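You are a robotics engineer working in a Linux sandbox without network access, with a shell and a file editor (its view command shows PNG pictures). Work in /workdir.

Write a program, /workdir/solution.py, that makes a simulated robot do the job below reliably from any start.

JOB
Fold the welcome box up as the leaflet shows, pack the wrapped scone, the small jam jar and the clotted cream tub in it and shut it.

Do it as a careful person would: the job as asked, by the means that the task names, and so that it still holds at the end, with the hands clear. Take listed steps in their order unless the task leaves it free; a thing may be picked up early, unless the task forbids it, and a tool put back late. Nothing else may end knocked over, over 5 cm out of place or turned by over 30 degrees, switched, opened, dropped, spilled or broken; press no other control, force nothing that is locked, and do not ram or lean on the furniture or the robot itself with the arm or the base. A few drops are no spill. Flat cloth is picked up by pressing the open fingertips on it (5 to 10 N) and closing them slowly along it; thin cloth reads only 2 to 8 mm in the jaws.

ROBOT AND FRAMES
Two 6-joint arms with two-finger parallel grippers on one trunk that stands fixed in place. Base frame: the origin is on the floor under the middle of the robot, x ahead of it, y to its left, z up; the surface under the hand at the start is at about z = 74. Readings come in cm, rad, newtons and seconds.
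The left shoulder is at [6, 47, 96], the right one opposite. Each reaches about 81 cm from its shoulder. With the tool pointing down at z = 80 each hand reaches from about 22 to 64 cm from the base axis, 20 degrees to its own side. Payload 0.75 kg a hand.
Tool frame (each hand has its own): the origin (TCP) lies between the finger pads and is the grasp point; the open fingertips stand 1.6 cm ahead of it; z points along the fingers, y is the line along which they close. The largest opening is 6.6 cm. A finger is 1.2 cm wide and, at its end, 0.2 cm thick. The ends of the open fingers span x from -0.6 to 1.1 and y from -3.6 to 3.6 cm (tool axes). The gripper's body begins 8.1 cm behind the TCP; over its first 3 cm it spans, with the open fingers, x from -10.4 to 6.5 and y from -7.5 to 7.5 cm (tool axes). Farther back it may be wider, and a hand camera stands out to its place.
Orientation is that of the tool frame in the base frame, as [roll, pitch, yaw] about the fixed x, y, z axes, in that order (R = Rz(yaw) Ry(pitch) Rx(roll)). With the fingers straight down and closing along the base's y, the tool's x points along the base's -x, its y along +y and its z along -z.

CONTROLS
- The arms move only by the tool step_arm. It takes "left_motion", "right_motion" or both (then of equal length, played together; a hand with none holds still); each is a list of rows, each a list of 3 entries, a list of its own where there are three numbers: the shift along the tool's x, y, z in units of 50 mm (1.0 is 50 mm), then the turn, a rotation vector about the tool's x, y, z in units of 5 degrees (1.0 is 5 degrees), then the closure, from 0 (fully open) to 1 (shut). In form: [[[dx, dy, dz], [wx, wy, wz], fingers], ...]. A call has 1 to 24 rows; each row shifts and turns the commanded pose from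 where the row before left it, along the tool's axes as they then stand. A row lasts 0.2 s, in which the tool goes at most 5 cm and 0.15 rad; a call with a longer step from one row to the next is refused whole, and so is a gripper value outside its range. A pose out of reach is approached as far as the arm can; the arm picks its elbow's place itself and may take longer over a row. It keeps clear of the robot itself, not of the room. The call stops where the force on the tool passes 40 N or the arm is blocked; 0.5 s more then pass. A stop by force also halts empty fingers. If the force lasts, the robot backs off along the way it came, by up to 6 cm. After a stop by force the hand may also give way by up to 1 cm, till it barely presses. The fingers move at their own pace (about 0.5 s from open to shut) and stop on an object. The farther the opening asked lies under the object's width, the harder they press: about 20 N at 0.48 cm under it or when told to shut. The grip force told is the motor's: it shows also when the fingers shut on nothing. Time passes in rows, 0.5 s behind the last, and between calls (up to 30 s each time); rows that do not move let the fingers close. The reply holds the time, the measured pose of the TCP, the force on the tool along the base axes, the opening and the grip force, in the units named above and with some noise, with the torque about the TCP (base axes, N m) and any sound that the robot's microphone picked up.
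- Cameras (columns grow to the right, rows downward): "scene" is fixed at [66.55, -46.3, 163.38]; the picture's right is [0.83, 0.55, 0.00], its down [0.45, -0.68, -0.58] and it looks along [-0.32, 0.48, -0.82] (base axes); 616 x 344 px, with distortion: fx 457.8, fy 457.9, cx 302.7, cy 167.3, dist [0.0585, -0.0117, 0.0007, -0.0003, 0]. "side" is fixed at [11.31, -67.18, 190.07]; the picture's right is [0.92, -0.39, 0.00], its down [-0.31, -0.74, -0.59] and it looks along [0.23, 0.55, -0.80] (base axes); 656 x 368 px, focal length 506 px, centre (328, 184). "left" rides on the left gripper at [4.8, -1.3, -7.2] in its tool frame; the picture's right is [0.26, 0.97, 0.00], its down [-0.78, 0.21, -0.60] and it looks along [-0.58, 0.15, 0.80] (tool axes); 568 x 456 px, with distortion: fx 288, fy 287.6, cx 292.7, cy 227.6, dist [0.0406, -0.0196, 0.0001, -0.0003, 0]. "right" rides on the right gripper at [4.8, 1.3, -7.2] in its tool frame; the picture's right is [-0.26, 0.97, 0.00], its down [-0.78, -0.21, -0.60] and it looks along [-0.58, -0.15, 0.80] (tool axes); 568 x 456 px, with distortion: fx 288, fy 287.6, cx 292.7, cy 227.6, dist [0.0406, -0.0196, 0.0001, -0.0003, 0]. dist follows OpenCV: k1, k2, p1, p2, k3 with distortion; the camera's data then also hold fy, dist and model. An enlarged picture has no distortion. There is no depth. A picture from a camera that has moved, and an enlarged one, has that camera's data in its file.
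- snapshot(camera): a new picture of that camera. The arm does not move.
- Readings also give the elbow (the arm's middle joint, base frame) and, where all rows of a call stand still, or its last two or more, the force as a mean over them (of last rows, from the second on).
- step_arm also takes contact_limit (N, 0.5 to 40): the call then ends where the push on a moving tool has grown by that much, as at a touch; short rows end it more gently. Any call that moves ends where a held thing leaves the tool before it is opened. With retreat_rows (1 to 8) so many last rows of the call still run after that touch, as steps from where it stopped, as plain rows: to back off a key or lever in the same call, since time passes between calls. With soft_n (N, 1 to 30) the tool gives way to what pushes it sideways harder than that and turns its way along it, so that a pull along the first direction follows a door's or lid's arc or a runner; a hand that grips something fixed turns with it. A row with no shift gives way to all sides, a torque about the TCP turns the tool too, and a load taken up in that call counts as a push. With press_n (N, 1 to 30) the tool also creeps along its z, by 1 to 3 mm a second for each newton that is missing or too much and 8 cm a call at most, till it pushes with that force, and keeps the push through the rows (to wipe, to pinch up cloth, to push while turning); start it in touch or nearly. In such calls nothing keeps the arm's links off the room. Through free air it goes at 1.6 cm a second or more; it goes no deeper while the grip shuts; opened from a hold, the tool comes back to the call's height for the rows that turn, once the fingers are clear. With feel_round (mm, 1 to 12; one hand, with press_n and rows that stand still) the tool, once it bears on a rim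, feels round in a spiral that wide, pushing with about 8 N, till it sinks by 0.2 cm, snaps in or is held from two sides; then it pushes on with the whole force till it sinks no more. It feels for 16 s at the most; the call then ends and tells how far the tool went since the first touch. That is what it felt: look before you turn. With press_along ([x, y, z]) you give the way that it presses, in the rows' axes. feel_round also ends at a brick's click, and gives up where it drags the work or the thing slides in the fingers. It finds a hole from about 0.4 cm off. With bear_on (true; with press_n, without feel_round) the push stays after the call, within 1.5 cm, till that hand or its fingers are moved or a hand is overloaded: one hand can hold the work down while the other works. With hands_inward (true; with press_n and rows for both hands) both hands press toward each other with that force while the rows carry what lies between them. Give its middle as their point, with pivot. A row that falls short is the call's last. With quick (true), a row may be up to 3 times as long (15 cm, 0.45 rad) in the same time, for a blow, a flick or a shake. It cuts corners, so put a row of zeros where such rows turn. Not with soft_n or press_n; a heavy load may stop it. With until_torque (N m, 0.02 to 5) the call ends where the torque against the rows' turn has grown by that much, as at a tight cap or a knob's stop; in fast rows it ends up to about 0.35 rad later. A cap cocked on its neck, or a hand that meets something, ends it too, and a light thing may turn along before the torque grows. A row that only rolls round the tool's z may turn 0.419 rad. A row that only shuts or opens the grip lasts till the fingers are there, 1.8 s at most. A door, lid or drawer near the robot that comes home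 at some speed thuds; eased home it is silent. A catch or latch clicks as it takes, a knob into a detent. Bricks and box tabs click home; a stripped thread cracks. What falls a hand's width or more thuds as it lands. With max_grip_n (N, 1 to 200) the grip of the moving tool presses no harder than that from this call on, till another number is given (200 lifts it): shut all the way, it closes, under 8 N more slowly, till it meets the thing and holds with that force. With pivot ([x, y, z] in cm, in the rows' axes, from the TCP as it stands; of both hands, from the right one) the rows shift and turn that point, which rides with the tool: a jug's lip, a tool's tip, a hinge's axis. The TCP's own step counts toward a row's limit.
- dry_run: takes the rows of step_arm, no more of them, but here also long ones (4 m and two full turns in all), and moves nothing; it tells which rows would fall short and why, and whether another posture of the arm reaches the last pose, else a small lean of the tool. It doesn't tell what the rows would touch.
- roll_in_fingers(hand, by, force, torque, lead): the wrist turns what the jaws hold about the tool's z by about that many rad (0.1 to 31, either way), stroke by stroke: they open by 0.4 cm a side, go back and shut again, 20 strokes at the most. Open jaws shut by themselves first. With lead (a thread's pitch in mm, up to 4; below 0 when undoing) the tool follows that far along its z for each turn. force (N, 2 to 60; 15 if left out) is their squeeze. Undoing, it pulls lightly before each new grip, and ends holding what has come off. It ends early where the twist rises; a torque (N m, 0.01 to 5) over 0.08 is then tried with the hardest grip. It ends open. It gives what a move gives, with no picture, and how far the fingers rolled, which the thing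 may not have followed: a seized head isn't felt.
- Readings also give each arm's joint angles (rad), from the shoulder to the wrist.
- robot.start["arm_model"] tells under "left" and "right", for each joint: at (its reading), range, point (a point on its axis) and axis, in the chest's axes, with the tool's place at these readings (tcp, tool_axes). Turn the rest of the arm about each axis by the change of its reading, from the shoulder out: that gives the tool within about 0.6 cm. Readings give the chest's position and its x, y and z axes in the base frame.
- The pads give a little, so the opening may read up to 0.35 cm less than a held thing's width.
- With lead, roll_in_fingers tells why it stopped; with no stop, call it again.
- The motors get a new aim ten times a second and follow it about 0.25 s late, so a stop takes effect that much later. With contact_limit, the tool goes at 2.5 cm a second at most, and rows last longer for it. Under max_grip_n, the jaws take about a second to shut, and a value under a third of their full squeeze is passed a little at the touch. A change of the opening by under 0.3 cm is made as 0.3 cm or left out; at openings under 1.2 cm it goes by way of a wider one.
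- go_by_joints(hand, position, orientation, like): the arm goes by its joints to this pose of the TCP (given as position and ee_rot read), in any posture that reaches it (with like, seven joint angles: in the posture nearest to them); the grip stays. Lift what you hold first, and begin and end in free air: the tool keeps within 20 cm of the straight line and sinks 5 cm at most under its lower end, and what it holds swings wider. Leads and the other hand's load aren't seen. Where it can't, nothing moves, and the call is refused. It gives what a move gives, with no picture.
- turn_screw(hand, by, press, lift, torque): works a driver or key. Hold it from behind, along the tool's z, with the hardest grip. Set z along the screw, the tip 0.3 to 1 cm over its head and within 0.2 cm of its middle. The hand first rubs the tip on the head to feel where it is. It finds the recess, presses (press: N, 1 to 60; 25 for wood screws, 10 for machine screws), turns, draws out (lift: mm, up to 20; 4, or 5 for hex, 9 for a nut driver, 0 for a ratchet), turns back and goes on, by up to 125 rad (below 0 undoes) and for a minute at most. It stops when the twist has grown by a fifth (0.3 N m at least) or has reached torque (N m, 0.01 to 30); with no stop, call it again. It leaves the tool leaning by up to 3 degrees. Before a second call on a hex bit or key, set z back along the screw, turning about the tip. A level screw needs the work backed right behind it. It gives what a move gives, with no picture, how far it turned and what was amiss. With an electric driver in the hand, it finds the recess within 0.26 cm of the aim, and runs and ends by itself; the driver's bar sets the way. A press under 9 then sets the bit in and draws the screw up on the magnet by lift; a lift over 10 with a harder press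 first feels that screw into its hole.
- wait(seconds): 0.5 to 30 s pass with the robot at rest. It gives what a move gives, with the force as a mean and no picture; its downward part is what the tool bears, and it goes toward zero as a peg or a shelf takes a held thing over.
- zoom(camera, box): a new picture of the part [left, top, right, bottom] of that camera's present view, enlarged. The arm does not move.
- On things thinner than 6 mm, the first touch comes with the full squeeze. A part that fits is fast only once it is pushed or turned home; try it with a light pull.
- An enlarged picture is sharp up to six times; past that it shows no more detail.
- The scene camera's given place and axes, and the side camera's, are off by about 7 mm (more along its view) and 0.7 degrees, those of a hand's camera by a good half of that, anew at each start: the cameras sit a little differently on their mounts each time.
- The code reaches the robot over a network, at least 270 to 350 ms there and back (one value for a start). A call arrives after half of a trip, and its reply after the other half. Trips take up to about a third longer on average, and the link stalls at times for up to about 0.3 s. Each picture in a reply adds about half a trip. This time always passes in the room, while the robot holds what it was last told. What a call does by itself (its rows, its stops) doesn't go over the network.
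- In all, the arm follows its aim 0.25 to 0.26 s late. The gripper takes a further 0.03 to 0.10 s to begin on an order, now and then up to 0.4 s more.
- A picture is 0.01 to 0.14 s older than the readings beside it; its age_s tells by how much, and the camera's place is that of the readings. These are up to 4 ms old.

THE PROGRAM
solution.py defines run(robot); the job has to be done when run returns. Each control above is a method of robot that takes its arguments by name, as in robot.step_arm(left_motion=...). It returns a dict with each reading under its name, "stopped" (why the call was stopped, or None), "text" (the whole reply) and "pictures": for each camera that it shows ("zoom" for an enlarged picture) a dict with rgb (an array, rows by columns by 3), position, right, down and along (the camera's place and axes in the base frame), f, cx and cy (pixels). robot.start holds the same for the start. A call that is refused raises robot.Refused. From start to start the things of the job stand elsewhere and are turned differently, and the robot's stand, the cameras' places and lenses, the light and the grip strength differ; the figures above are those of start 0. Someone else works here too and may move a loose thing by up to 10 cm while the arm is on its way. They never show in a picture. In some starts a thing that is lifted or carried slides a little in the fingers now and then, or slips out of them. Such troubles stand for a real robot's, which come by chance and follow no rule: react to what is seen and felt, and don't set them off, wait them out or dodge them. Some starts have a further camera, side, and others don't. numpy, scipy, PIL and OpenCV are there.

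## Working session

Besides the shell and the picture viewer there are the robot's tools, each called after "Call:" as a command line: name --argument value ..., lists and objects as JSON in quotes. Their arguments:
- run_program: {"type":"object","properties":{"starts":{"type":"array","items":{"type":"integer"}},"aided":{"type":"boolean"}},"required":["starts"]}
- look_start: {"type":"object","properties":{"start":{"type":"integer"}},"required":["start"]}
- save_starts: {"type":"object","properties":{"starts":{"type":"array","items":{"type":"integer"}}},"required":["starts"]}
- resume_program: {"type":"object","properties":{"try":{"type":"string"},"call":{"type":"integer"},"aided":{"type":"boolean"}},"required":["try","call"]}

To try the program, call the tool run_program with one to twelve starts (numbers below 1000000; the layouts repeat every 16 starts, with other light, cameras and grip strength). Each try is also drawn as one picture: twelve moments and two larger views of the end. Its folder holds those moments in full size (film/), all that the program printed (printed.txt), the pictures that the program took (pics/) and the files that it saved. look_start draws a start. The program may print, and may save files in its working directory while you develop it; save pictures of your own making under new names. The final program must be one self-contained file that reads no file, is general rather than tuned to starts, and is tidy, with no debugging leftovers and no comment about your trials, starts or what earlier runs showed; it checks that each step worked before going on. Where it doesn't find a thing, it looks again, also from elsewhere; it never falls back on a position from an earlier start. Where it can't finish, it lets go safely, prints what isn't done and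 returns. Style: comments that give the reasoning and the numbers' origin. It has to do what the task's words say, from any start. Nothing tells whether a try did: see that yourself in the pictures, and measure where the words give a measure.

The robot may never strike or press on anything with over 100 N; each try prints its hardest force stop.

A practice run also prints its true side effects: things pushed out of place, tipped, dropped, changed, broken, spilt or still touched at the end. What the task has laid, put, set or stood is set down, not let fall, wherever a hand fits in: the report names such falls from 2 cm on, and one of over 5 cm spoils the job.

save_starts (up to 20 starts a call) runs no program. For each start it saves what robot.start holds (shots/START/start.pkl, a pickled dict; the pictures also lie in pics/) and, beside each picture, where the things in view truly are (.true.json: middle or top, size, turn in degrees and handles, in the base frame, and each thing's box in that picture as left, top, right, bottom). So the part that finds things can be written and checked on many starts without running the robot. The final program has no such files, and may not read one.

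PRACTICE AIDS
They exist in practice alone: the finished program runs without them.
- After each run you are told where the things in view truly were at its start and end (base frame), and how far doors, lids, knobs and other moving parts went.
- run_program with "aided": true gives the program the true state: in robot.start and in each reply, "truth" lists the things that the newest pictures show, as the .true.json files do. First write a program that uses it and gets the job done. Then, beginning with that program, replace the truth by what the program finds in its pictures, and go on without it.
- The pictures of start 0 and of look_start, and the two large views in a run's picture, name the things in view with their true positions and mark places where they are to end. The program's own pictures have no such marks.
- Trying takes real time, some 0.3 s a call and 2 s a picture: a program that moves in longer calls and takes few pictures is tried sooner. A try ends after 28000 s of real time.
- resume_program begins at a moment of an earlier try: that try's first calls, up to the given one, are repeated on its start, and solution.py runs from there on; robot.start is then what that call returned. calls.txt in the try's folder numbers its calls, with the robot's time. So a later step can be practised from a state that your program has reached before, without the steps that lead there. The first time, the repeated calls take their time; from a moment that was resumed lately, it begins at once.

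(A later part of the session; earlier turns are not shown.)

```bash
cd /workdir; cat src/p5_look.py src/p6_job.py
```

```text
# ---------------------------------------------------------------- looking

X, Y = np.eye(3)[:2]


def corner(axes):
    """How far the lower corner of a fingertip, 1 cm wide, lies under its middle."""
    return UP * 0.5 * abs(axes[2, 0])


def leaning(arm, away, lean_x=0.0):
    """Fingers closing across the box, the hand leant toward its own arm's side, out of the other's way."""
    return tool_axes(90 * arm.side, lean_x, away * arm.side)


def vantage(arm, target, lean_x, away, distance=30.0):
    """Where the open hand sees the target just over the gap between its fingers."""
    axes, eye = tool_axes(0, lean_x, away * arm.side), arm.mount[0]
    return Way(target - axes @ (eye + distance * unit(TIP + 1.7 * X - eye)), axes, OPEN)


class Scout:
    """Moves the hands about and finds out where things are."""

    def __init__(self, robot):
        self.rig = Rig(robot)
        self.left, self.right = self.rig.arms
        self.box = None

    def other(self, arm):
        return self.right if arm is self.left else self.left

    def bring(self, goals, height=9.0):
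        """Takes the hands to their waypoints, over everything that stands on the table."""
        def raised(way):
            return way.moved(UP * max(0, TABLE + height - (way.p + way.R @ TIP)[2]))
        self.rig.play({arm: arm.line([raised(arm.way())]) for arm in goals})
        self.rig.swing({arm: raised(way) for arm, way in goals.items()})
        self.rig.play({arm: arm.line([way], 2.0) for arm, way in goals.items()})

    def aside(self, arm):
        return Box(0, 0, 0).way((36, 30 * arm.side, 20), leaning(arm, 10), OPEN)

    def release(self, arm, by=2.0):
        way = arm.way()
        self.rig.move(arm, way.moved(0), way.moved(UP * by))

    def tip_of(self, arm, finger):
        p, R = arm.pose()
        return self.box.local(p + R @ (TIP + (0, finger * self.rig.opening(arm) / 2, 0)))

    def find_blank(self):
        return search_box(self.rig.picture(), Box(38, 15, 0), 22, 44)[0]

    def views_of_blank(self, arm, box):
        """Views from postures like those of the job: heading, and lean forward and to the arm's side."""
        placed, views = placings(box), []
        points = (np.einsum("nij,nj->ni", placed[0][EDGE_PANEL], EDGE_AT) + placed[1][EDGE_PANEL])[::6]
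        self.bring({self.other(arm): self.aside(self.other(arm)).moved(UP * 5)})
        for heading, lean_x, away in ((-90, 0, 20), (-90, 25, 0), (0, 0, -15), (0, -25, 0), (0, 0, 0), (0, 20, 10), (0, 0, 40),
                                      (45, -20, 20), (90, 0, 25), (90, 0, 50), (180, 0, 30)):
            way = viewpoint(arm, tool_axes(heading * arm.side, lean_x, away * arm.side), points, 7)
            if way is None:
                continue
            with suppress(Stopped):
                self.rig.swing({arm: way})
            picture = self.rig.picture(arm)
            seen, _ = search_box(picture, box, 5, 10)
            covariance = locate_camera(picture, seen)
            if covariance is not None:
                views.append((arm, arm.read.copy(), (seen.local(picture.p), seen.axes.T @ picture.R), covariance))
        return views

    def survey(self):
        """The readings are degrees off. The flat blank, whose outline is known, serves to calibrate them."""
        for _ in range(3):
            box = self.find_blank()
            views = [self.views_of_blank(arm, box) for arm in self.rig.arms]
            if min(map(len, views)) < 7:
                continue
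            self.box, misfits = calibrate(sum(views, []), box)
            # If the blank was moved meanwhile, the views contradict each other.
            if np.mean(misfits < 3) > 0.8:
                return
        raise Trouble("the flat box was not found")

    def feel_fingers(self, arm):
        """Pictures tell the fingers' reach to some millimetres only; a touch tells it to a fraction of one."""
        def tips(height, newtons=0):
            return self.box.touch(np.array([-2, -2, BOARD + height]), UP, axes, 0.0, 0, newtons)
        axes = leaning(arm, 25)
        self.bring({self.other(arm): self.aside(self.other(arm))})
        self.bring({arm: tips(2)})
        self.rig.move(arm, tips(0), tips(0, 6), speed=0.5)
        arm.longer += (self.tip_of(arm, 0) - corner(axes) - BOARD)[2] / -axes[2, 2]
        self.release(arm)


# ---------------------------------------------------------------- the job

HOLD_N = 17.0
GRIP_Z = 1.1
# A crease's stiffness (N cm / rad for each cm of its length). Held at an angle, it comes to
# rest at KEEP times that angle less SLACK degrees, within some seconds.
CREASE, KEEP, SLACK = 0.95, 0.623, 4.3


def spring(angle, length):
    """The torque (N cm) that holds a crease at this angle a moment after it got there."""
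    return CREASE * length * min(1, angle / 20)


def spatula(arm, heading, turn=0.0):
    """Open fingers, one over the other, leant as far as the lower one clears the table."""
    return about(UP, np.radians(turn)) @ tool_axes(heading, 0, 55 * arm.side)


def lower(axes):
    return -np.sign(axes[2, 1])


def through(*states, step=7.0):
    """Fold angles, in small steps through the given ones."""
    out = [np.array(states[0], float)]
    for a, b in zip(states, states[1:]):
        count = int(np.abs(np.subtract(b, a)).sum() / step) + 1
        out += list(np.linspace(a, b, count + 1)[1:])
    return out


def over(xy, heading, lean, height, width=OPEN, shut=False):
    """Fingertips level on both sides of a point, the hand leant back from its heading."""
    R = about(UP, np.radians(heading)) @ tool_axes(0, -lean)
    return Way(np.array([*xy, TABLE + height]) - R @ TIP, R, width, shut=shut)


def bearing(arm, xy):
    to = np.asarray(xy) - arm.chain.points[1][:2]
    return np.degrees(np.arctan2(to[1], to[0]))


class Job(Scout):
    def hold(self, arm, at, lean, width=OPEN):
        """Presses the box down on the table with both fingertips."""
        def tips(height, newtons=0.0):
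            return self.box.touch(np.array([*at, BOARD + height]), UP, leaning(arm, lean), width, 0, newtons)
        self.bring({arm: tips(2)})
        self.rig.move(arm, tips(0), tips(0, HOLD_N), speed=0.8)

    def let_go(self, arm, wider, back):
        way = arm.way()
        wide = Way(way.p, way.R, way.width + wider)
        self.rig.move(arm, wide, wide, wide, wide.back(back))

    # ------------------------------------------------------------ moving the box

    def carry(self, arm, goal, lift=0.4):
        """Slides the gripped box to the goal."""
        start, way = self.box, arm.way()
        at, axes = start.local(way.p), start.axes.T @ way.R

        def held(f, height):
            box = Box(*(start.origin + f * (goal.origin - start.origin))[:2], start.yaw + f * (goal.yaw - start.yaw))
            return Way(box.point(at) + UP * height, box.axes @ axes, way.width, shut=True)

        self.rig.move(arm, *[held(f, lift) for f in np.linspace(0, 1, 5)], held(1, 0), speed=1.2)
        self.box = Box(*goal.origin[:2], goal.yaw, start.folds)

    def grip_ear(self, s):
        """Pinches a flat back ear across its width, one fingertip in the slit beside the back wall.
        The slit is too narrow to aim at. So the fingers are set as a gauge, the outer one nudges
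        the ear's edge, and the inner one, which is then over the slit, is let down."""
        arm = self.left
        for width in (4.83, 4.88, 4.78) * 2:
            def outer(x, z, tilt, newtons=0):
                return self.box.way((s * x, 9.6, z), tool_axes(-90 * s, s * tilt), width, 1, -UP * newtons)
            self.bring({arm: outer(14.3, 1, 5)})
            self.rig.move(arm, outer(14.3, 0, 5), outer(14.3, 0, 5, 4), speed=0.4)
            floor = self.tip_of(arm, 1)[2]
            self.rig.move(arm, outer(14.3, floor + 0.2, 5), outer(13.4, floor + 0.12, 5), speed=0.3)
            x = s * self.tip_of(arm, 1)[0] - 0.3
            self.rig.move(arm, outer(x, floor, 5), outer(x, floor, 5, 3), outer(x, floor, 0, 6), speed=0.2)
            if self.tip_of(arm, -1)[2] < floor + 0.22 and abs(self.rig.squeeze(arm, 12) - 4.67) < 0.15:
                self.box = Box(*self.box.point((self.tip_of(arm, 1)[0] - s * 13.59, 0, 0))[:2], self.box.yaw, self.box.folds)
                return
            say(self, 'missed', arm, 1)
            self.release(arm)
            self.look(arm)
        raise Trouble("the flat box could not be gripped")

    def grip_side(self, arm, s, along, lean):
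        """Pinches a standing side by its faces and holds it upright: a crease that is pulled open,
        if only by the box's weight, stays open."""
        name = NEAR_FAR[s] + " side"

        def pinch(angle, width, shut=False):
            return self.box.way(self.box.but(**{name: angle}).on(name, (s * 11.5, along, BOARD / 2)),
                                leaning(arm, lean, s * (90 - angle)), width, shut=shut)

        way = pinch(self.box.folds[name], 3.0)
        self.bring({arm: way.back(4.0)})
        self.rig.move(arm, way, speed=1.5)
        width = self.rig.squeeze(arm, 12)
        self.rig.move(arm, pinch(90, width, True), speed=1.0)
        return width

    # ------------------------------------------------------------ folding

    def tilt_side(self, s):
        """Turns the gripped ear, and the side with it, about the side's crease; the table holds the base level."""
        way, pivot = self.left.way(), self.box.point((s * SIDE_X, 0, AXIS_Z))
        ways = []
        for angle in np.arange(0, 51, 5):
            turn = about(self.box.axes @ Y, -s * np.radians(angle))
            ways.append(Way(pivot + turn @ (way.p - pivot) + UP * 0.2 * min(1, angle / 20), turn @ way.R, way.width, shut=True))
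        self.rig.move(self.left, *ways, speed=0.6)
        self.rig.rest(4)
        self.rig.move(self.left, *ways[:4:-1], speed=1.2)
        self.let_go(self.left, 0.6, 3.0)

    def sweep_ways(self, panel, edge, axes, start, end, length):
        """Waypoints that fold a raised panel with the inner face of an open finger, 1 cm beyond its edge."""
        _, _, crease, out = PANELS[panel]
        out = np.array([*out, 0.0])
        finger, radius = np.sign(axes[:, 1] @ out), (np.array(edge) - crease) @ out[:2]
        slope = np.degrees(np.arctan2(-axes[:, 2] @ out, -axes[2, 2])) + 4
        flat, ways = np.array([*edge, 0.0]), []
        for a in np.linspace(start, end, int((end - start) / 7) + 2):
            along, across = cosd(a) * out + sind(a) * UP, cosd(a) * UP - sind(a) * out
            b = max(a, 90 - slope)
            at = self.box.but(**{panel: a}).on(panel, flat) - 1.0 * (cosd(b) * out + sind(b) * UP)
            at[2] = max(at[2], 0.4 + corner(axes)[2])
            torque = spring(a, length) * min(1, (a - start) / 25)
            ways.append(self.box.way(at, axes, OPEN, finger, across * torque / (radius - 0.6) - 2 * along * (a < 70)))
        return [ways[0].moved(self.box.axes @ out * 1.5)] + ways

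    def push_through(self, arm, ways, speed=0.5, waits=0, talk=0, **options):
        """Pushes through the waypoints while the other hand holds the box down. Both arms yield
        by about 0.3 cm a newton: the holding one leans against the push, and what both still
        give is measured and made up for."""
        holder, lag = self.other(arm), np.zeros(3)
        start, hold = holder.tip(), holder.push
        n = 4 if talk else 6
        for part in [ways[k:k + n] for k in range(0, len(ways), n)] + [ways[-1:]] * waits:
            moved = (holder.tip() - start) * (1, 1, 0)
            if np.linalg.norm(moved) > 1.5:
                raise Trouble("the box slid away")
            shift = moved + lag
            steps = arm.line([Way(way.p + shift, way.R, way.width, way.push) for way in part], speed)
            self.rig.play({arm: steps, holder: [(holder.q, holder.closure, hold - push * (1, 1, 0))
                                                for _, _, push in steps]}, **options)
            if len(part) == 1:
                self.rig.rest(1.5)
            lag += 0.6 * (part[-1].p + (holder.tip() - start) * (1, 1, 0) - arm.pose()[0])
            lag /= max(1, np.linalg.norm(lag) / 0.7)
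            if talk: say(self, 'g%.0f' % (self.rig.reply[arm.name + '_grip_force']), arm, 1)
        return hold

    def sweep(self, arm, ways, waits=3, back=10):
        self.retreat(arm, ways, self.push_through(arm, ways, waits=waits), back)

    def retreat(self, arm, ways, hold, back=10):
        holder, away = self.other(arm), [way.moved(0) for way in ways[:-back:-2]]
        steps = arm.line(away + [away[-1].moved(UP * 3)], 2.0)
        self.rig.play({arm: steps, holder: [(holder.q, holder.closure, hold)]})

    def fold_side(self, s):
        """From 140 degrees on, the ears' lower corners meet the base. It takes some 80 N cm to get past that."""
        arm, name, axes = self.left, NEAR_FAR[s] + " side", leaning(self.left, 22)
        self.hold(self.right, (-2 * s, -2), 33)
        self.look(arm)
        ways = self.sweep_ways(name, (13.78 * s, 2.5), axes, self.box.folds[name], 138, 15.6)
        self.bring({arm: ways[0]})
        start, finger = self.right.tip(), np.sign(s * axes[0, 1])
        hold = self.push_through(arm, ways)
        for newtons in np.arange(13, 31, 2.5):
            tip = self.tip_of(arm, finger) - (self.right.tip() - start) @ self.box.axes * (1, 1, 0) - corner(axes)
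            inward, up = SIDE_X - s * tip[0], tip[2] - AXIS_Z
            angle = 180 - np.degrees(np.arctan2(up, inward) - AXIS_Z / np.hypot(up, inward))
            if angle > 152.5:
                break
            last, down = arm.way(), self.box.axes @ (-s * 0.25 * X - UP)
            self.rig.play({arm: arm.line([Way(last.p + 0.12 * (down - s * 0.3 * self.box.axes @ X), last.R, OPEN, down * newtons)]),
                           self.right: [(self.right.q, self.right.closure, hold - down * (1, 1, 0) * newtons * 0.5)]})
        self.rig.rest(6)
        say(self, 'held', arm, finger)
        self.retreat(arm, ways, hold)
        self.release(self.right)

    def ear_ways(self, arm, s, e, end=150):
        """The ear is pushed by the outer finger, which goes round it: first its face, then its edge, then its back."""
        name, ways = f"{NEAR_FAR[s]} {FRONT_BACK[e]} ear", []
        start = self.box.folds[name]
        for a, in through((start - 25,), (end,), step=10):
            at, normal = self.box.but(**{name: a, NEAR_FAR[s] + " side": 90}).outside(name, (s * 10.9, e * (EAR_Y + 4.4)))
            axes = leaning(arm, np.interp(a, (0, 60), (0, 33)), -s * 26 * max(0, -cosd(a)))
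            ways.append(self.box.touch(at, normal, axes, np.interp(a, (0, 70), (OPEN, 1.5)), np.sign(s * axes[0, 1]), 0.7 * (a > start)))
        return ways

    def fold_ear(self, s, e):
        """The other hand holds the side upright, for the ear's push would lean it in at first and out later."""
        arm, holder = (self.left, self.right) if e > 0 else (self.right, self.left)
        self.bring({arm: self.aside(arm)})
        self.grip_side(holder, s, -3.0 * e, 22)
        goal = Box(37.7 - 1.8 * s, 3, 0)
        if np.linalg.norm(goal.origin - self.box.origin) > 1.2 or abs(self.box.yaw) > 3:
            self.carry(holder, goal)
        self.bear_down(holder)
        self.look(arm)
        ways = self.ear_ways(arm, s, e)
        self.bring({arm: ways[0]})
        self.sweep(arm, ways, 2, 8)
        self.let_go(holder, 2.5, 4)

    def bear_down(self, arm, newtons=10):
        way = arm.way()
        self.rig.move(arm, Way(way.p, way.R, way.width, -UP * newtons, True))

    def slip_under(self, arm, at, axes, goal):
        """The other hand lifts one end of the box by its near side, and lays it down on this hand's lower finger."""
        holder = self.other(arm)
        self.bring({arm: self.aside(arm)})
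        self.grip_side(holder, -1, -2.0 if holder is self.left else 5.8, 15)
        self.carry(holder, goal)
        self.look(arm)
        down, way = holder.way(), self.box.way((*at, 0.6), axes, OPEN, lower(axes))
        end = np.sign(at[1])
        pivot, tip_up = self.box.point((0, -end * WALL_Y, 0)), about(self.box.axes @ X, end * np.radians(11))
        self.rig.move(holder, Way(pivot + tip_up @ (down.p - pivot) + UP * 0.3, tip_up @ down.R, down.width, shut=True), speed=1.5)
        self.bring({arm: way.moved(-4.5 * unit(way.R[:, 2] * (1, 1, 0)))})
        self.rig.settle(arm)
        self.rig.move(arm, way, speed=1.5)
        self.rig.move(holder, down.moved(0), speed=1.0)
        self.let_go(holder, 2.5, 4)

    def lever(self, arm, panel, flat, axes, names, states, newtons):
        """Waypoints at which the lower fingertip pushes a panel's outside through these fold angles."""
        ways = []
        for state in states:
            at, normal = self.box.but(**dict(zip(names, state))).outside(panel, flat)
            at[2] = max(at[2], 0.6)
            ways.append(self.box.touch(at, normal, axes, OPEN, lower(axes), newtons(*state)))
        return ways

    def raise_front(self):
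        """Pushed at its end, the front would fold at its first crease only. So the inner wall is
        pinched and turned up, which bends the front into a hook, and then the wall is raised."""
        arm, flat = self.right, (2.8, -(INNER_Y + 2.8))

        def pinch(front, inner, width, shut=False, pull=0):
            at = self.box.but(front=front, top=6, inner=inner).on("inner", (*flat, BOARD / 2))
            axes = tool_axes(0, 0, front + 6 + inner - 90)
            return self.box.way(at, axes, width, 0 if shut else lower(spatula(arm, 0)), -Y * pull, shut)

        self.slip_under(arm, flat, spatula(arm, 0), Box(37.5, -6, 0))
        self.hold(self.left, (-2.3, 1.5), 28, 4.0)
        self.rig.move(arm, pinch(19, 10, OPEN), pinch(19, 10, 1.3), speed=0.8)
        width = self.rig.squeeze(arm, 20)
        say(self, 'pinched', arm)
        self.rig.move(arm, *[pinch(*state, width, True, 3) for state in through((19, 10), (8, 98))], speed=0.5)
        self.rig.rest(5)
        say(self, 'hook', arm)
        self.rig.move(arm, *[pinch(*state, width, True) for state in through((8, 98), (52, 57))], speed=0.5)
        self.rig.rest(4)
        say(self, 'wall', arm)
        self.rig.move(arm, pinch(36, 57, width, True), speed=1.0)
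        self.let_go(arm, 2.5, 4)

    def roll_front(self):
        """One fingertip, which does not slip, brings the wall up and the hook over the ears. Then the fingers shut on both walls."""
        arm, now, u, ways = self.right, self.box.folds, 2.0, []
        for front, top, inner, lean, width in through((now["front"] - 5, now["top"], now["inner"] - 5, 28, 5.4), (52, 6, 78, 25, 5.4), (83, 8, 86, 20, 5.4),
                                                      (87, 35, 90, 10, 5.4), (88, 60, 90, 3, 3.3), (90, 90, 90, 0, 1.3), step=5):
            at = self.box.but(front=front, top=top, inner=inner).outside("inner", (u, -(INNER_Y + 3.6)))[0]
            ways.append(self.box.way(at, tool_axes(0, 0, -lean), width, 1))
        self.bring({arm: ways[0].moved(-2 * self.box.axes @ Y)}, 13)
        self.rig.move(arm, ways[0], speed=1.0)
        self.push_through(arm, ways, max_grip_n=30)
        self.rig.squeeze(arm, 20)
        say(self, 'squeezed', arm, 1)

    def seat_front(self):
        """The pinch leaves the wall's top slanting, with the tabs over their slots. It is eased, so
        that the inner wall can slide, while the other hand presses the tabs into the slots' mouths.
        They snap home at up to 25 N; if one hand is not enough, both press."""
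        left, right = self.left, self.right

        def ridge(arm, z, newtons=0):
            return self.box.way((-6.5 * arm.side, -7.6, z), leaning(arm, 20, -15 * arm.side), 0.0, 0, -UP * newtons)

        self.release(left, 6)
        self.rig.move(left, ridge(left, 8.5))
        self.rig.settle(left)
        self.rig.move(left, ridge(left, 5.9), ridge(left, 5.8, 8), speed=0.6)
        self.rig.squeeze(right, 6)
        self.rig.heard = ""
        for newtons in (14, 20):
            self.rig.move(left, ridge(left, 5.7, newtons), speed=0.4)
            self.rig.rest(1.5)
            say(self, 'N%d' % newtons, right, 1)
        self.let_go(right, 2.5, 7)
        self.rig.rest(1)
        say(self, 'open', left)
        if "click" not in self.rig.heard:
            self.bring({right: ridge(right, 8)})
            self.rig.settle(right)
            self.rig.move(right, ridge(right, 5.8), speed=0.6)
            for newtons in (7, 14, 21):
                self.rig.move(right, ridge(right, 5.7, newtons), speed=0.4)
                self.rig.rest(1.5)
                say(self, 'R%d' % newtons, right)
                if "click" in self.rig.heard:
                    break
            self.release(right, 3)
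        self.release(left, 3)
        self.bring({left: self.aside(left), right: self.aside(right)})

    def fold_wing(self, s):
        arm, name = self.left, NEAR_FAR[s] + " wing"
        axes, flat = spatula(arm, 90 + 90 * s, -10 * s), (s * (WING_X + 3.2), 24.6)
        self.slip_under(arm, flat, axes, Box(36.5 - 2 * s, -11, 0))
        self.hold(self.right, (-1.5 * s, 20), 30)
        self.sweep(arm, self.lever(arm, name, flat, axes, (name,), through((10,), (168,)), lambda a: spring(a, 14) / 3.2 + 5 * max(0, (a - 120) / 50)))
        self.release(self.right)

    def fold_flap(self):
        arm, flat = self.left, (0, FLAP_Y + 2.6)

        def pinch(back, lid, flap, width, shut=False, pull=0):
            at = self.box.but(back=back, lid=lid, flap=flap).on("flap", (*flat, BOARD / 2))
            return self.box.way(at, tool_axes(0, 0, 90 - back - lid - flap), width, 0 if shut else lower(spatula(arm, 0)), Y * pull, shut)

        self.slip_under(arm, flat, spatula(arm, 0), Box(35.5, 5, 0))
        self.hold(self.right, (0, -1), 38)
        self.rig.move(arm, pinch(12, 6, 17, OPEN), pinch(12, 6, 17, 1.3), speed=0.8)
        width = self.rig.squeeze(arm, 20)
        say(self, 'pinched', arm)
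        self.rig.move(arm, *[pinch(*state, width, True, 3) for state in through((12, 6, 17), (3, 1, 108))], speed=0.5)
        self.rig.rest(5)
        say(self, 'hook', arm)
        self.rig.move(arm, *[pinch(*state, width, True) for state in through((3, 1, 108), (20, 6, 75), (66, 6, 62))], speed=0.7)
        self.rig.rest(4)
        say(self, 'wall', arm)
        self.rig.move(arm, *[pinch(*state, width, True) for state in through((66, 6, 62), (30, 3, 62))], speed=1.5)
        self.let_go(arm, 2.5, 4)
        self.release(self.right)

    def pick(self, arm, name, lean):
        at = self.items[name]
        way = over(at, bearing(arm, at), lean, GRIP_Z)
        self.bring({arm: way.moved(UP * 4)})
        self.rig.settle(arm)
        self.rig.move(arm, way, speed=1.0)
        return self.rig.squeeze(arm, 4)

    def put(self, arm, xy, heading, lean, floor, over_all):
        way = over(xy, heading, lean, floor + GRIP_Z + 0.15, arm.width, True)
        now = arm.way()
        self.rig.move(arm, Way(now.p + UP * over_all, now.R, now.width, shut=True), speed=1.5)
        self.rig.move(arm, Way(way.p + UP * over_all, way.R, way.width, shut=True), speed=2.5)
        self.rig.settle(arm)
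        self.rig.move(arm, way, speed=0.8)
        wide = Way(way.p, way.R, min(OPEN, way.width + 1.0))
        self.rig.move(arm, wide, wide, wide, wide.moved(UP * over_all), speed=1.5)

    def pack(self, name):
        u, v, heading = {"scone": (-3.5, 2.2, 0), "tub": (3.4, 2.2, 0), "jar": (0, -2.9, 90)}[name]
        say(self, '%s %.2f' % (name, self.pick(self.right, name, 20)))
        self.put(self.right, self.box.point((u, v, 0))[:2], self.box.yaw + heading, 20, BOARD, 7)

    def on_lid(self, arm, back, lid, newtons, short=4.5):
        at, normal = self.box.but(back=back, lid=lid).outside("lid", (0, FLAP_Y - short))
        lean = np.interp(back + lid, (100, 150), (60, 42)) if arm is self.left else 25
        return self.box.touch(at, normal, leaning(arm, lean), 0.0, 0, newtons)

    def lower_lid(self):
        left, right = self.left, self.right

        def ridge(z, newtons=0):
            return self.box.way((0, -7.85, z), leaning(right, 45), 0.0, 0, -UP * newtons)

        self.bring({right: ridge(7.5)}, 10)
        self.rig.settle(right)
        self.rig.move(right, ridge(5.9), ridge(5.9, 12), speed=0.8)
        self.look(left)
        now = self.box.folds
        ways = [self.on_lid(left, back, lid, 1.5) for back, lid in through((now["back"] - 3, now["lid"]), (88, 8), (90, 52), step=4)]
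        self.bring({left: ways[0].moved(8 * self.box.axes @ Y)}, 16)
        self.rig.move(left, ways[0], speed=1.0)
        self.push_through(left, ways, speed=0.8)
        self.rig.move(right, ridge(5.9), ridge(7), ridge(9).moved(-5 * self.box.axes @ Y), speed=1.5)
        self.rig.move(left, self.on_lid(left, 90, 58, 1.5), self.on_lid(left, 90, 64, 1.5), speed=0.8)

    def tuck(self):
        left, right, (lid, flap) = self.left, self.right, (self.box.folds[name] for name in ("lid", "flap"))

        def astride(lid, flap, newtons=0.0, less=0.0):
            box = self.box.but(back=89, lid=lid, flap=flap)
            upper, under = box.outside("lid", (3, FLAP_Y - 3.0))[0], box.outside("flap", (3, FLAP_Y + 2.7))[0]
            across = upper - under
            return self.box.way(upper, tool_axes(0, 0, -np.degrees(np.arctan2(across[2], across[1]))),
                                np.linalg.norm(across) - less, 1, Y * newtons - UP)

        def on_top(lid, lean, newtons=1.0):
            return self.box.way(self.box.but(back=89, lid=lid).outside("lid", (3, FLAP_Y - 3.0))[0], tool_axes(0, 0, -lean), OPEN, 1, -UP * newtons)

        def behind(gap, newtons=0.0):
            at, normal = self.box.but(back=89).outside("back", (1, WALL_Y + 4.0))
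            return self.box.touch(at + gap * normal, normal, leaning(left, 40), 5.0, 0, newtons)

        self.bring({right: on_top(lid - 10, 8, 0)}, 15)
        self.rig.settle(right)
        self.rig.move(right, on_top(68, 8), speed=0.6, max_grip_n=20)
        say(self, 'took', right, 1)
        self.rig.move(left, left.way().back(3), behind(3.5).moved(UP * 4), behind(1.5), speed=2.0)
        self.rig.settle(left)
        self.rig.move(left, behind(0, 1), speed=0.5)
        say(self, 'behind', left)
        self.rig.move(right, astride(68, flap - 5), speed=0.6)
        say(self, 'near', right, -1)
        for path in (((68, flap), (68, 110)), ((68, 110), (78, 107))):
            states = through(*path, step=8)
            force = [5 * (b - flap) / (110 - flap) for a, b in states]
            self.rig.play({left: sum((left.line([behind(0, 1 + f)]) for f in force[-1:]), []),
                           right: right.line([astride(*state, f, 0.03 * f) for state, f in zip(states, force)], 0.6)})
            say(self, 'bent', right, -1)
        self.rig.play({left: left.line([behind(0, 1)]), right: right.line([astride(78, 85), on_top(78, 18)], 0.6)})
        say(self, 'in', right, 1)
        for lid in (84, 89, 91, 92):
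            self.rig.move(right, on_top(lid, 18, 3), speed=0.4)
            say(self, 'l%.0f' % lid, right, 1)
        self.rig.rest(4)
        self.release(right, 5)
        say(self, 'free')
        self.rig.move(left, behind(3), behind(3).moved(UP * 6))
        self.bring({left: self.aside(left), right: self.aside(right)}, 12)
```

```bash
cd /workdir; cat dev/real.py dev/body.py dev/build.py dev/looks.py; cat /tmp/t1.py
```

```text
# ---------------------------------------------------------------- dev only
import pickle, base64
OFFSETS = {5: ([.58, .55, -.01, -1.97, -.62, -.9], [-1.13, .52, -.6, 1.6, 1.73, -4.96]),
           13: ([.47, .49, -.48, -1.7, .25, -1.92], [.14, -.42, .34, -.07, -.44, 1.75])}
NAMES = {'left side': 'near side', 'right side': 'far side', 'front wall': 'front', 'wall top': 'top', 'inner wall': 'inner',
         'back wall': 'back', 'lid': 'lid', 'lid flap': 'flap', 'left lid wing': 'near wing', 'right lid wing': 'far wing',
         'left front ear': 'near front ear', 'left back ear': 'near back ear', 'right front ear': 'far front ear', 'right back ear': 'far back ear'}
SHORT = {v: ''.join(w[0] for w in v.split()) if ' ' in v else v for v in NAMES.values()}


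class Counted:
    def __init__(self, robot, n=0):
        self._r, self.n, self.start, self.Refused, self.truth, self.fresh = robot, n, robot.start, robot.Refused, {}, set()
        self.note(robot.start)

    def note(self, r):
        if 'truth' in r:
            self.fresh = set()
            for t in r['truth']:
                k = t['name'].replace('welcome box ', ''); k = NAMES.get(k, k)
                self.truth[k] = t; self.fresh.add(k)
        for line in r.get('text', '').split('\n'):
            if any(w in line.lower() for w in ('sound', 'click', 'thud', 'heard')): print('   SOUND', line[:150])
        if r.get('stopped'): print('   STOP', r['stopped'])

    def __getattr__(self, name):
        f = getattr(self._r, name)
        def call(**kw):
            self.n += 1
            r = f(**kw); self.note(r); return r
        return call


def true_box(robot):
    if type(robot._r).__name__ == 'Sim': return robot._r.box()
    T = robot.truth; b = T['welcome box']; a = np.radians(b['yaw']); s = 0; w = 0
    for k, loc in (('near side', -8.65), ('far side', 8.65), ('front', -8.17j), ('back', 8.17j)):
        if k in robot.fresh: s += (complex(*T[k]['pivot'][:2]) - complex(*b['centre'][:2])) * np.conj(loc)
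    if abs(s) > 200: a = (a + np.angle(s)) / 2
    f = getattr(robot, '__dict__', {}).get('frame') or Box(0, 0, 0)
    return Box(*f.point((*b['centre'][:2], 0))[:2], np.degrees(a) + f.yaw, {k: T[k]['now'] for k in SHORT if k in T})


def say(job, tag, arm=None, finger=0):
    robot = job.rig.robot; b = true_box(robot); t = ''
    if arm is not None:
        p, R = arm.pose(); F = job.rig.reply.get(arm.name + '_wrist_force', [0, 0, 0])
        t = 'tip%s F%s w%.2f' % (np.round(b.local(p + R @ (TIP + [0, finger * job.rig.opening(arm) / 2, 0])), 2).tolist(), np.round(F @ b.axes).astype(int).tolist(), job.rig.opening(arm))
    sim = type(robot._r).__name__ == 'Sim'
    print(tag, t, 'box(%.1f %.1f %.1f %s)' % (*b.origin[:2], b.yaw, '' if sim else 't%s' % robot.truth['welcome box']['tilt']),
          ' '.join('%s%s%.0f' % (SHORT[k], '=' if sim or k in robot.fresh else '~', v) for k, v in b.folds.items() if abs(v) > 1.6 and not any(h in k for h in getattr(job, 'hide', ()))))


def mark(job, tag):
    robot = job.rig.robot
    if type(robot._r).__name__ == 'Sim':
        robot._r.label = tag; return
    job.rig.robot = None
    blob = pickle.dumps((robot.n, robot.truth, to_plain(job)))
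    job.rig.robot = robot
    open('state_%s.pkl' % tag, 'wb').write(blob)
    print('[%s call %d t=%.0f]' % (tag, robot.n, job.rig.reply['time_s']))


def to_plain(x, memo=None):
    memo = {} if memo is None else memo
    if type(x).__name__ in globals() and isinstance(globals()[type(x).__name__], type) and hasattr(x, '__dict__') and not isinstance(x, Rotation):
        if id(x) in memo: return ('@ref', id(x))
        memo[id(x)] = 1
        return ('@obj', id(x), type(x).__name__, to_plain(x.__dict__, memo))
    if isinstance(x, dict): return {k: to_plain(v, memo) for k, v in x.items() if k not in ('pictures', 'rgb', 'truth')}
    if isinstance(x, (list, tuple)): return type(x)(to_plain(v, memo) for v in x)
    return x


def from_plain(x, memo=None):
    memo = {} if memo is None else memo
    if isinstance(x, tuple) and x and isinstance(x[0], str) and x[0] == '@ref': return memo[x[1]]
    if isinstance(x, tuple) and x and isinstance(x[0], str) and x[0] == '@obj':
        o = memo[x[1]] = object.__new__(globals()[x[2]]); o.__dict__.update(from_plain(x[3], memo)); return o
    if isinstance(x, dict): return {k: from_plain(v, memo) for k, v in x.items()}
    if isinstance(x, (list, tuple)): return type(x)(from_plain(v, memo) for v in x)
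    return x


def begin(robot, start=5):
    if STATE:
        n, truth, plain = pickle.loads(base64.b64decode(STATE)); job = from_plain(plain)
        job.rig.robot = Counted(robot, n); job.rig.robot.truth = truth | job.rig.robot.truth; job.rig.robot.frame = getattr(job, 'frame', None)
        return job
    job = Job(Counted(robot))
    return job


def true_look(job, *a, **k):
    job.box = true_box(job.rig.robot)
    T = job.rig.robot.truth
    f = getattr(job, 'frame', Box(0, 0, 0))
    job.items = {k: f.point((*T[n]['centre'][:2], 0))[:2] for k, n in (('scone', 'wrapped scone'), ('jar', 'small jam jar'), ('tub', 'clotted cream tub')) if n in T}
    return job.box


def probe(job, arm, ways):
    p0, R0 = arm.aim; rows = []
    for w in ways:
        q, _ = arm.solve(w, arm.posture(w) if arm.posture(w) is not None else arm.q); p, R = arm.chain.pose(q)
        rows.append([(R0.T @ (p - p0) / 5).tolist(), np.degrees(to_vector(R0.T @ R) / 5).tolist(), 1 - w.width / OPEN]); p0, R0 = p, R
    return job.rig.robot.dry_run(**{arm.name + '_motion': rows})


def set_frame(job):
    t = true_box(job.rig.robot); yaw = job.box.yaw - t.yaw
    job.frame = job.rig.robot.frame = Box(*(job.box.origin - about(UP, np.radians(yaw)) @ t.origin)[:2], yaw)


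def keep(job, tag, pics, **more):
    t = true_box(job.rig.robot); b = job.box; f = getattr(job, 'frame', Box(0, 0, 0)); T = job.rig.robot.truth
    items = {k: f.point((*T[n]['centre'][:2], T[n]['centre'][2] - TABLE)) for k, n in (('scone', 'wrapped scone'), ('jar', 'small jam jar'), ('tub', 'clotted cream tub')) if n in T}
    pickle.dump(dict(tag=tag, at=getattr(job, 'at', ''), true=(*t.origin[:2], t.yaw, t.folds), fresh=job.rig.robot.fresh, tilt=T['welcome box']['tilt'], guess=(*b.origin[:2], b.yaw, b.folds), items=items,
                     pics=[dict(p=p.p, R=p.R, f=p.focal[0], fy=p.focal[1], cx=p.centre[0], cy=p.centre[1], dist=p.dist, rgb=p.raw) for p in pics], **more),
                open('look_%04d.pkl' % job.rig.robot.n, 'wb'))


_init = Picture.__init__
def _keep_raw(self, data, pose=None):
    _init(self, data, pose); self.raw = np.asarray(data['rgb'], np.uint8)
Picture.__init__ = _keep_raw


def data_look(job, *arms):
    pics = []; b = true_box(job.rig.robot)
    for arm in arms:
        for lx, away, v in ((0, 25, 3), (-22, 12, 3)):
            for more in (0, 10, 20, 30):
                way = vantage(arm, b.point((0, v, 2)), lx, away + more, 30 + more / 4); q = arm.posture(way)
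                if q is not None and arm.gap(q, job.other(arm)) > 4: break
            try:
                job.bring({arm: way}, 15)
            except (Stopped, Trouble) as e: print('vantage', e)
            pics.append(job.rig.picture(arm))
    keep(job, ','.join(a.name for a in arms), pics)
    true_look(job)
Job.look = data_look
STEPS = []
def step(f): STEPS.append(f); return f
def shift(j, arm, s, goal):
    j.bring({j.other(arm): j.aside(j.other(arm))})
    j.grip_side(arm, s, 2, 15); j.carry(arm, goal); j.let_go(arm, 2.5, 4); j.look(arm)
def lift(j, s, goal):
    for k in range(4):
        try:
            j.grip_ear(s); say(j, 'gripped', j.left, 1)
            if goal and np.linalg.norm(goal.origin - j.box.origin) > 1: j.carry(j.left, goal); true_look(j)
            j.tilt_side(s); j.look(j.left)
            if j.box.folds[NEAR_FAR[s] + ' side'] > 12: return
        except Stopped:
            j.left.width = 5.0; j.let_go(j.left, 0.5, 3); j.look(j.left)
def both(j):
    for a in j.rig.arms:
        j.bring({j.other(a): j.aside(j.other(a))}); j.look(a)
@step
def survey(j):
    j.survey(); set_frame(j)
    for a in j.rig.arms: j.feel_fingers(a)
    print([round(a.longer, 2) for a in j.rig.arms])
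@step
def park(j):
    spots = [(54.5, -25), (54.5, -17), (61.5, -21), (61.5, -13), (62, -28)]
    for name, at in list(j.items.items()):
        j.bring({j.right: vantage(j.right, np.array([*at, 76]), -10, 0, 22)}); keep(j, name, [j.rig.picture(j.right)])
        if at[0] < (53 if at[1] < -12 else 56):
            to = next(s for s in spots if all(np.linalg.norm(p - s) > 7.5 for n, p in j.items.items() if n != name))
            print(name, j.pick(j.right, name, 10)); j.put(j.right, to, bearing(j.right, to), 10, 0, 4); true_look(j)
    j.bring({j.right: j.aside(j.right)})
@step
def near(j):
    j.look(j.left)
    j.s = -1 if j.box.point((-14.3, 9.6, 0))[0] > 24.5 else 1
    lift(j, j.s, Box(37.25 - 1.75 * j.s, 5, 0)); j.fold_side(j.s); both(j)
@step
def far(j):
    shift(j, j.left, j.s, Box(37.25 + 1.75 * j.s, 5, 0))
    lift(j, -j.s, None); j.fold_side(-j.s); both(j)
@step
def fears(j):
    j.fold_ear(1,-1); both(j); j.fold_ear(1,1); both(j)
@step
def bears(j):
    j.fold_ear(-1,1); both(j); j.fold_ear(-1,-1); both(j)
@step
def front(j):
    j.bring({j.right: j.aside(j.right)}); j.raise_front(); j.look(j.right)
@step
def roll(j):
    j.hide = ('back ear',)
    j.roll_front()
@step
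def seat(j):
    j.seat_front(); both(j)
@step
def nwing(j):
    j.hide = ('ear', 'side')
    j.fold_wing(-1); both(j)
@step
def fwing(j):
    j.fold_wing(1); both(j)
@step
def flap(j):
    j.fold_flap(); both(j)
@step
def pack(j):
    j.bring({j.right: j.aside(j.right), j.left: j.aside(j.left).moved(Y * 8 + UP * 5)})
    for name in ('scone', 'tub', 'jar'):
        j.bring({j.right: vantage(j.right, np.array([*j.items[name], 76]), -20, 0, 22)}); keep(j, name, [j.rig.picture(j.right)])
        j.pack(name); j.look(j.right)
@step
def shut(j):
    j.hide = ('ear', 'front', 'top', 'inner'); j.lower_lid()
@step
def tuck(j):
    j.tuck(); both(j)
def run(robot):
    j = begin(robot); names = [f.__name__ for f in STEPS]
    for f in STEPS[names.index(FIRST or getattr(j, 'at', names[0])):]:
        true_look(j); j.at = f.__name__; mark(j, j.at); f(j); say(j, 'END ' + j.at)
        if j.at == LAST: j.at = (names + ['next'])[names.index(LAST) + 1]; return mark(j, j.at)
    j.at = 'next'; mark(j, 'next')
"""usage: build.py body.py [try_dir tag]  -> solution.py (dev)"""
import sys,glob,base64,pickle,os
os.chdir('/workdir')
def source(body,state=''):
    s=''.join(open(f).read() for f in sorted(glob.glob('src/p[1-8]*.py')))
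    return s+open('dev/real.py').read()+'\nSTATE = %r\nLAST = %r\nFIRST = %r\n'%(state,os.environ.get('TO'),os.environ.get('FROM'))+open(body).read()
if __name__=='__main__':
    state=''
    if len(sys.argv)>2:
        d=glob.glob('runs/'+sys.argv[2]+'*')[0]; blob=open(f'{d}/state_{sys.argv[3]}.pkl','rb').read(); state=base64.b64encode(blob).decode()
        print('resume',os.path.basename(d),'call',pickle.loads(blob)[0])
    s=source(sys.argv[1],state); compile(s,'solution.py','exec'); open('solution.py','w').write(s)
import pickle,glob,sys,time
from PIL import Image
exec(''.join(open(f).read() for f in sorted(glob.glob('/workdir/src/p[1-5]*.py'))))
np.set_printoptions(precision=2,suppress=True,linewidth=200)
def load(f):
    d=pickle.load(open(f,'rb')); d['file']=f
    d['P']=[Picture(p,(p['p'],p['R'])) for p in d['pics']]; d['T']=Box(*d['true']); d['G']=Box(*d['guess']); return d
def files(pat): return sorted(sum((glob.glob('/workdir/runs/%s*/look_*.pkl'%p) for p in pat.split()),[]))
def tile(ims,cols,out='/tmp/a.png'):
    ims=list(ims)
    while len(ims)%cols: ims.append(ims[0]*0)
    Image.fromarray(np.vstack([np.hstack(ims[i:i+cols]) for i in range(0,len(ims),cols)])).save(out)
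def overlay(pic,box,raw):
    img=np.ascontiguousarray(raw).copy(); img[(pic.robot>0)]//=2; img[...,2][pic.robot>0]+=60
    pan,at,px,nr=rims(pic,box); e=edge_offsets(pic,px,nr,2)
    for p,n,v in zip(px,nr,e): cv2.circle(img,tuple(np.round(p).astype(int)),1,(0,255,0) if abs(v)<1.5 else (255,0,0),-1)
    return img
SH={v:''.join(w[0] for w in v.split()) if ' ' in v else v for v in PANELS}
exec(open('/workdir/dev/looks.py').read())
F=files('075 076 077'); ims=[]
for i,f in enumerate(F):
    d=load(f)
    if d['tag'] in('scone','jar','tub'): continue
    T=d['T']; t=time.time(); b,c=fit_box(d['P'][:1],T,{k:1 if abs(v)<2 else 5 for k,v in T.folds.items()})
    print(i,d['at'],d['tag'][0],np.r_[b.origin[:2]-T.origin[:2],b.yaw-T.yaw],'%d %.2f %.2fs'%(c[0].sum(),c[1].sum()/c[0].sum(),time.time()-t),' '.join('%s%s%.0f%+.0f'%(SH[k],'=' if k in d['fresh'] else '~',v,b.folds[k]-v) for k,v in T.folds.items() if abs(b.folds[k]-v)>2))
    if i in (5,7,13,16,20,24,27,35,37,42,45,47): ims.append(overlay(d['P'][0],b,d['pics'][0]['rgb']))
tile(ims,4)
```

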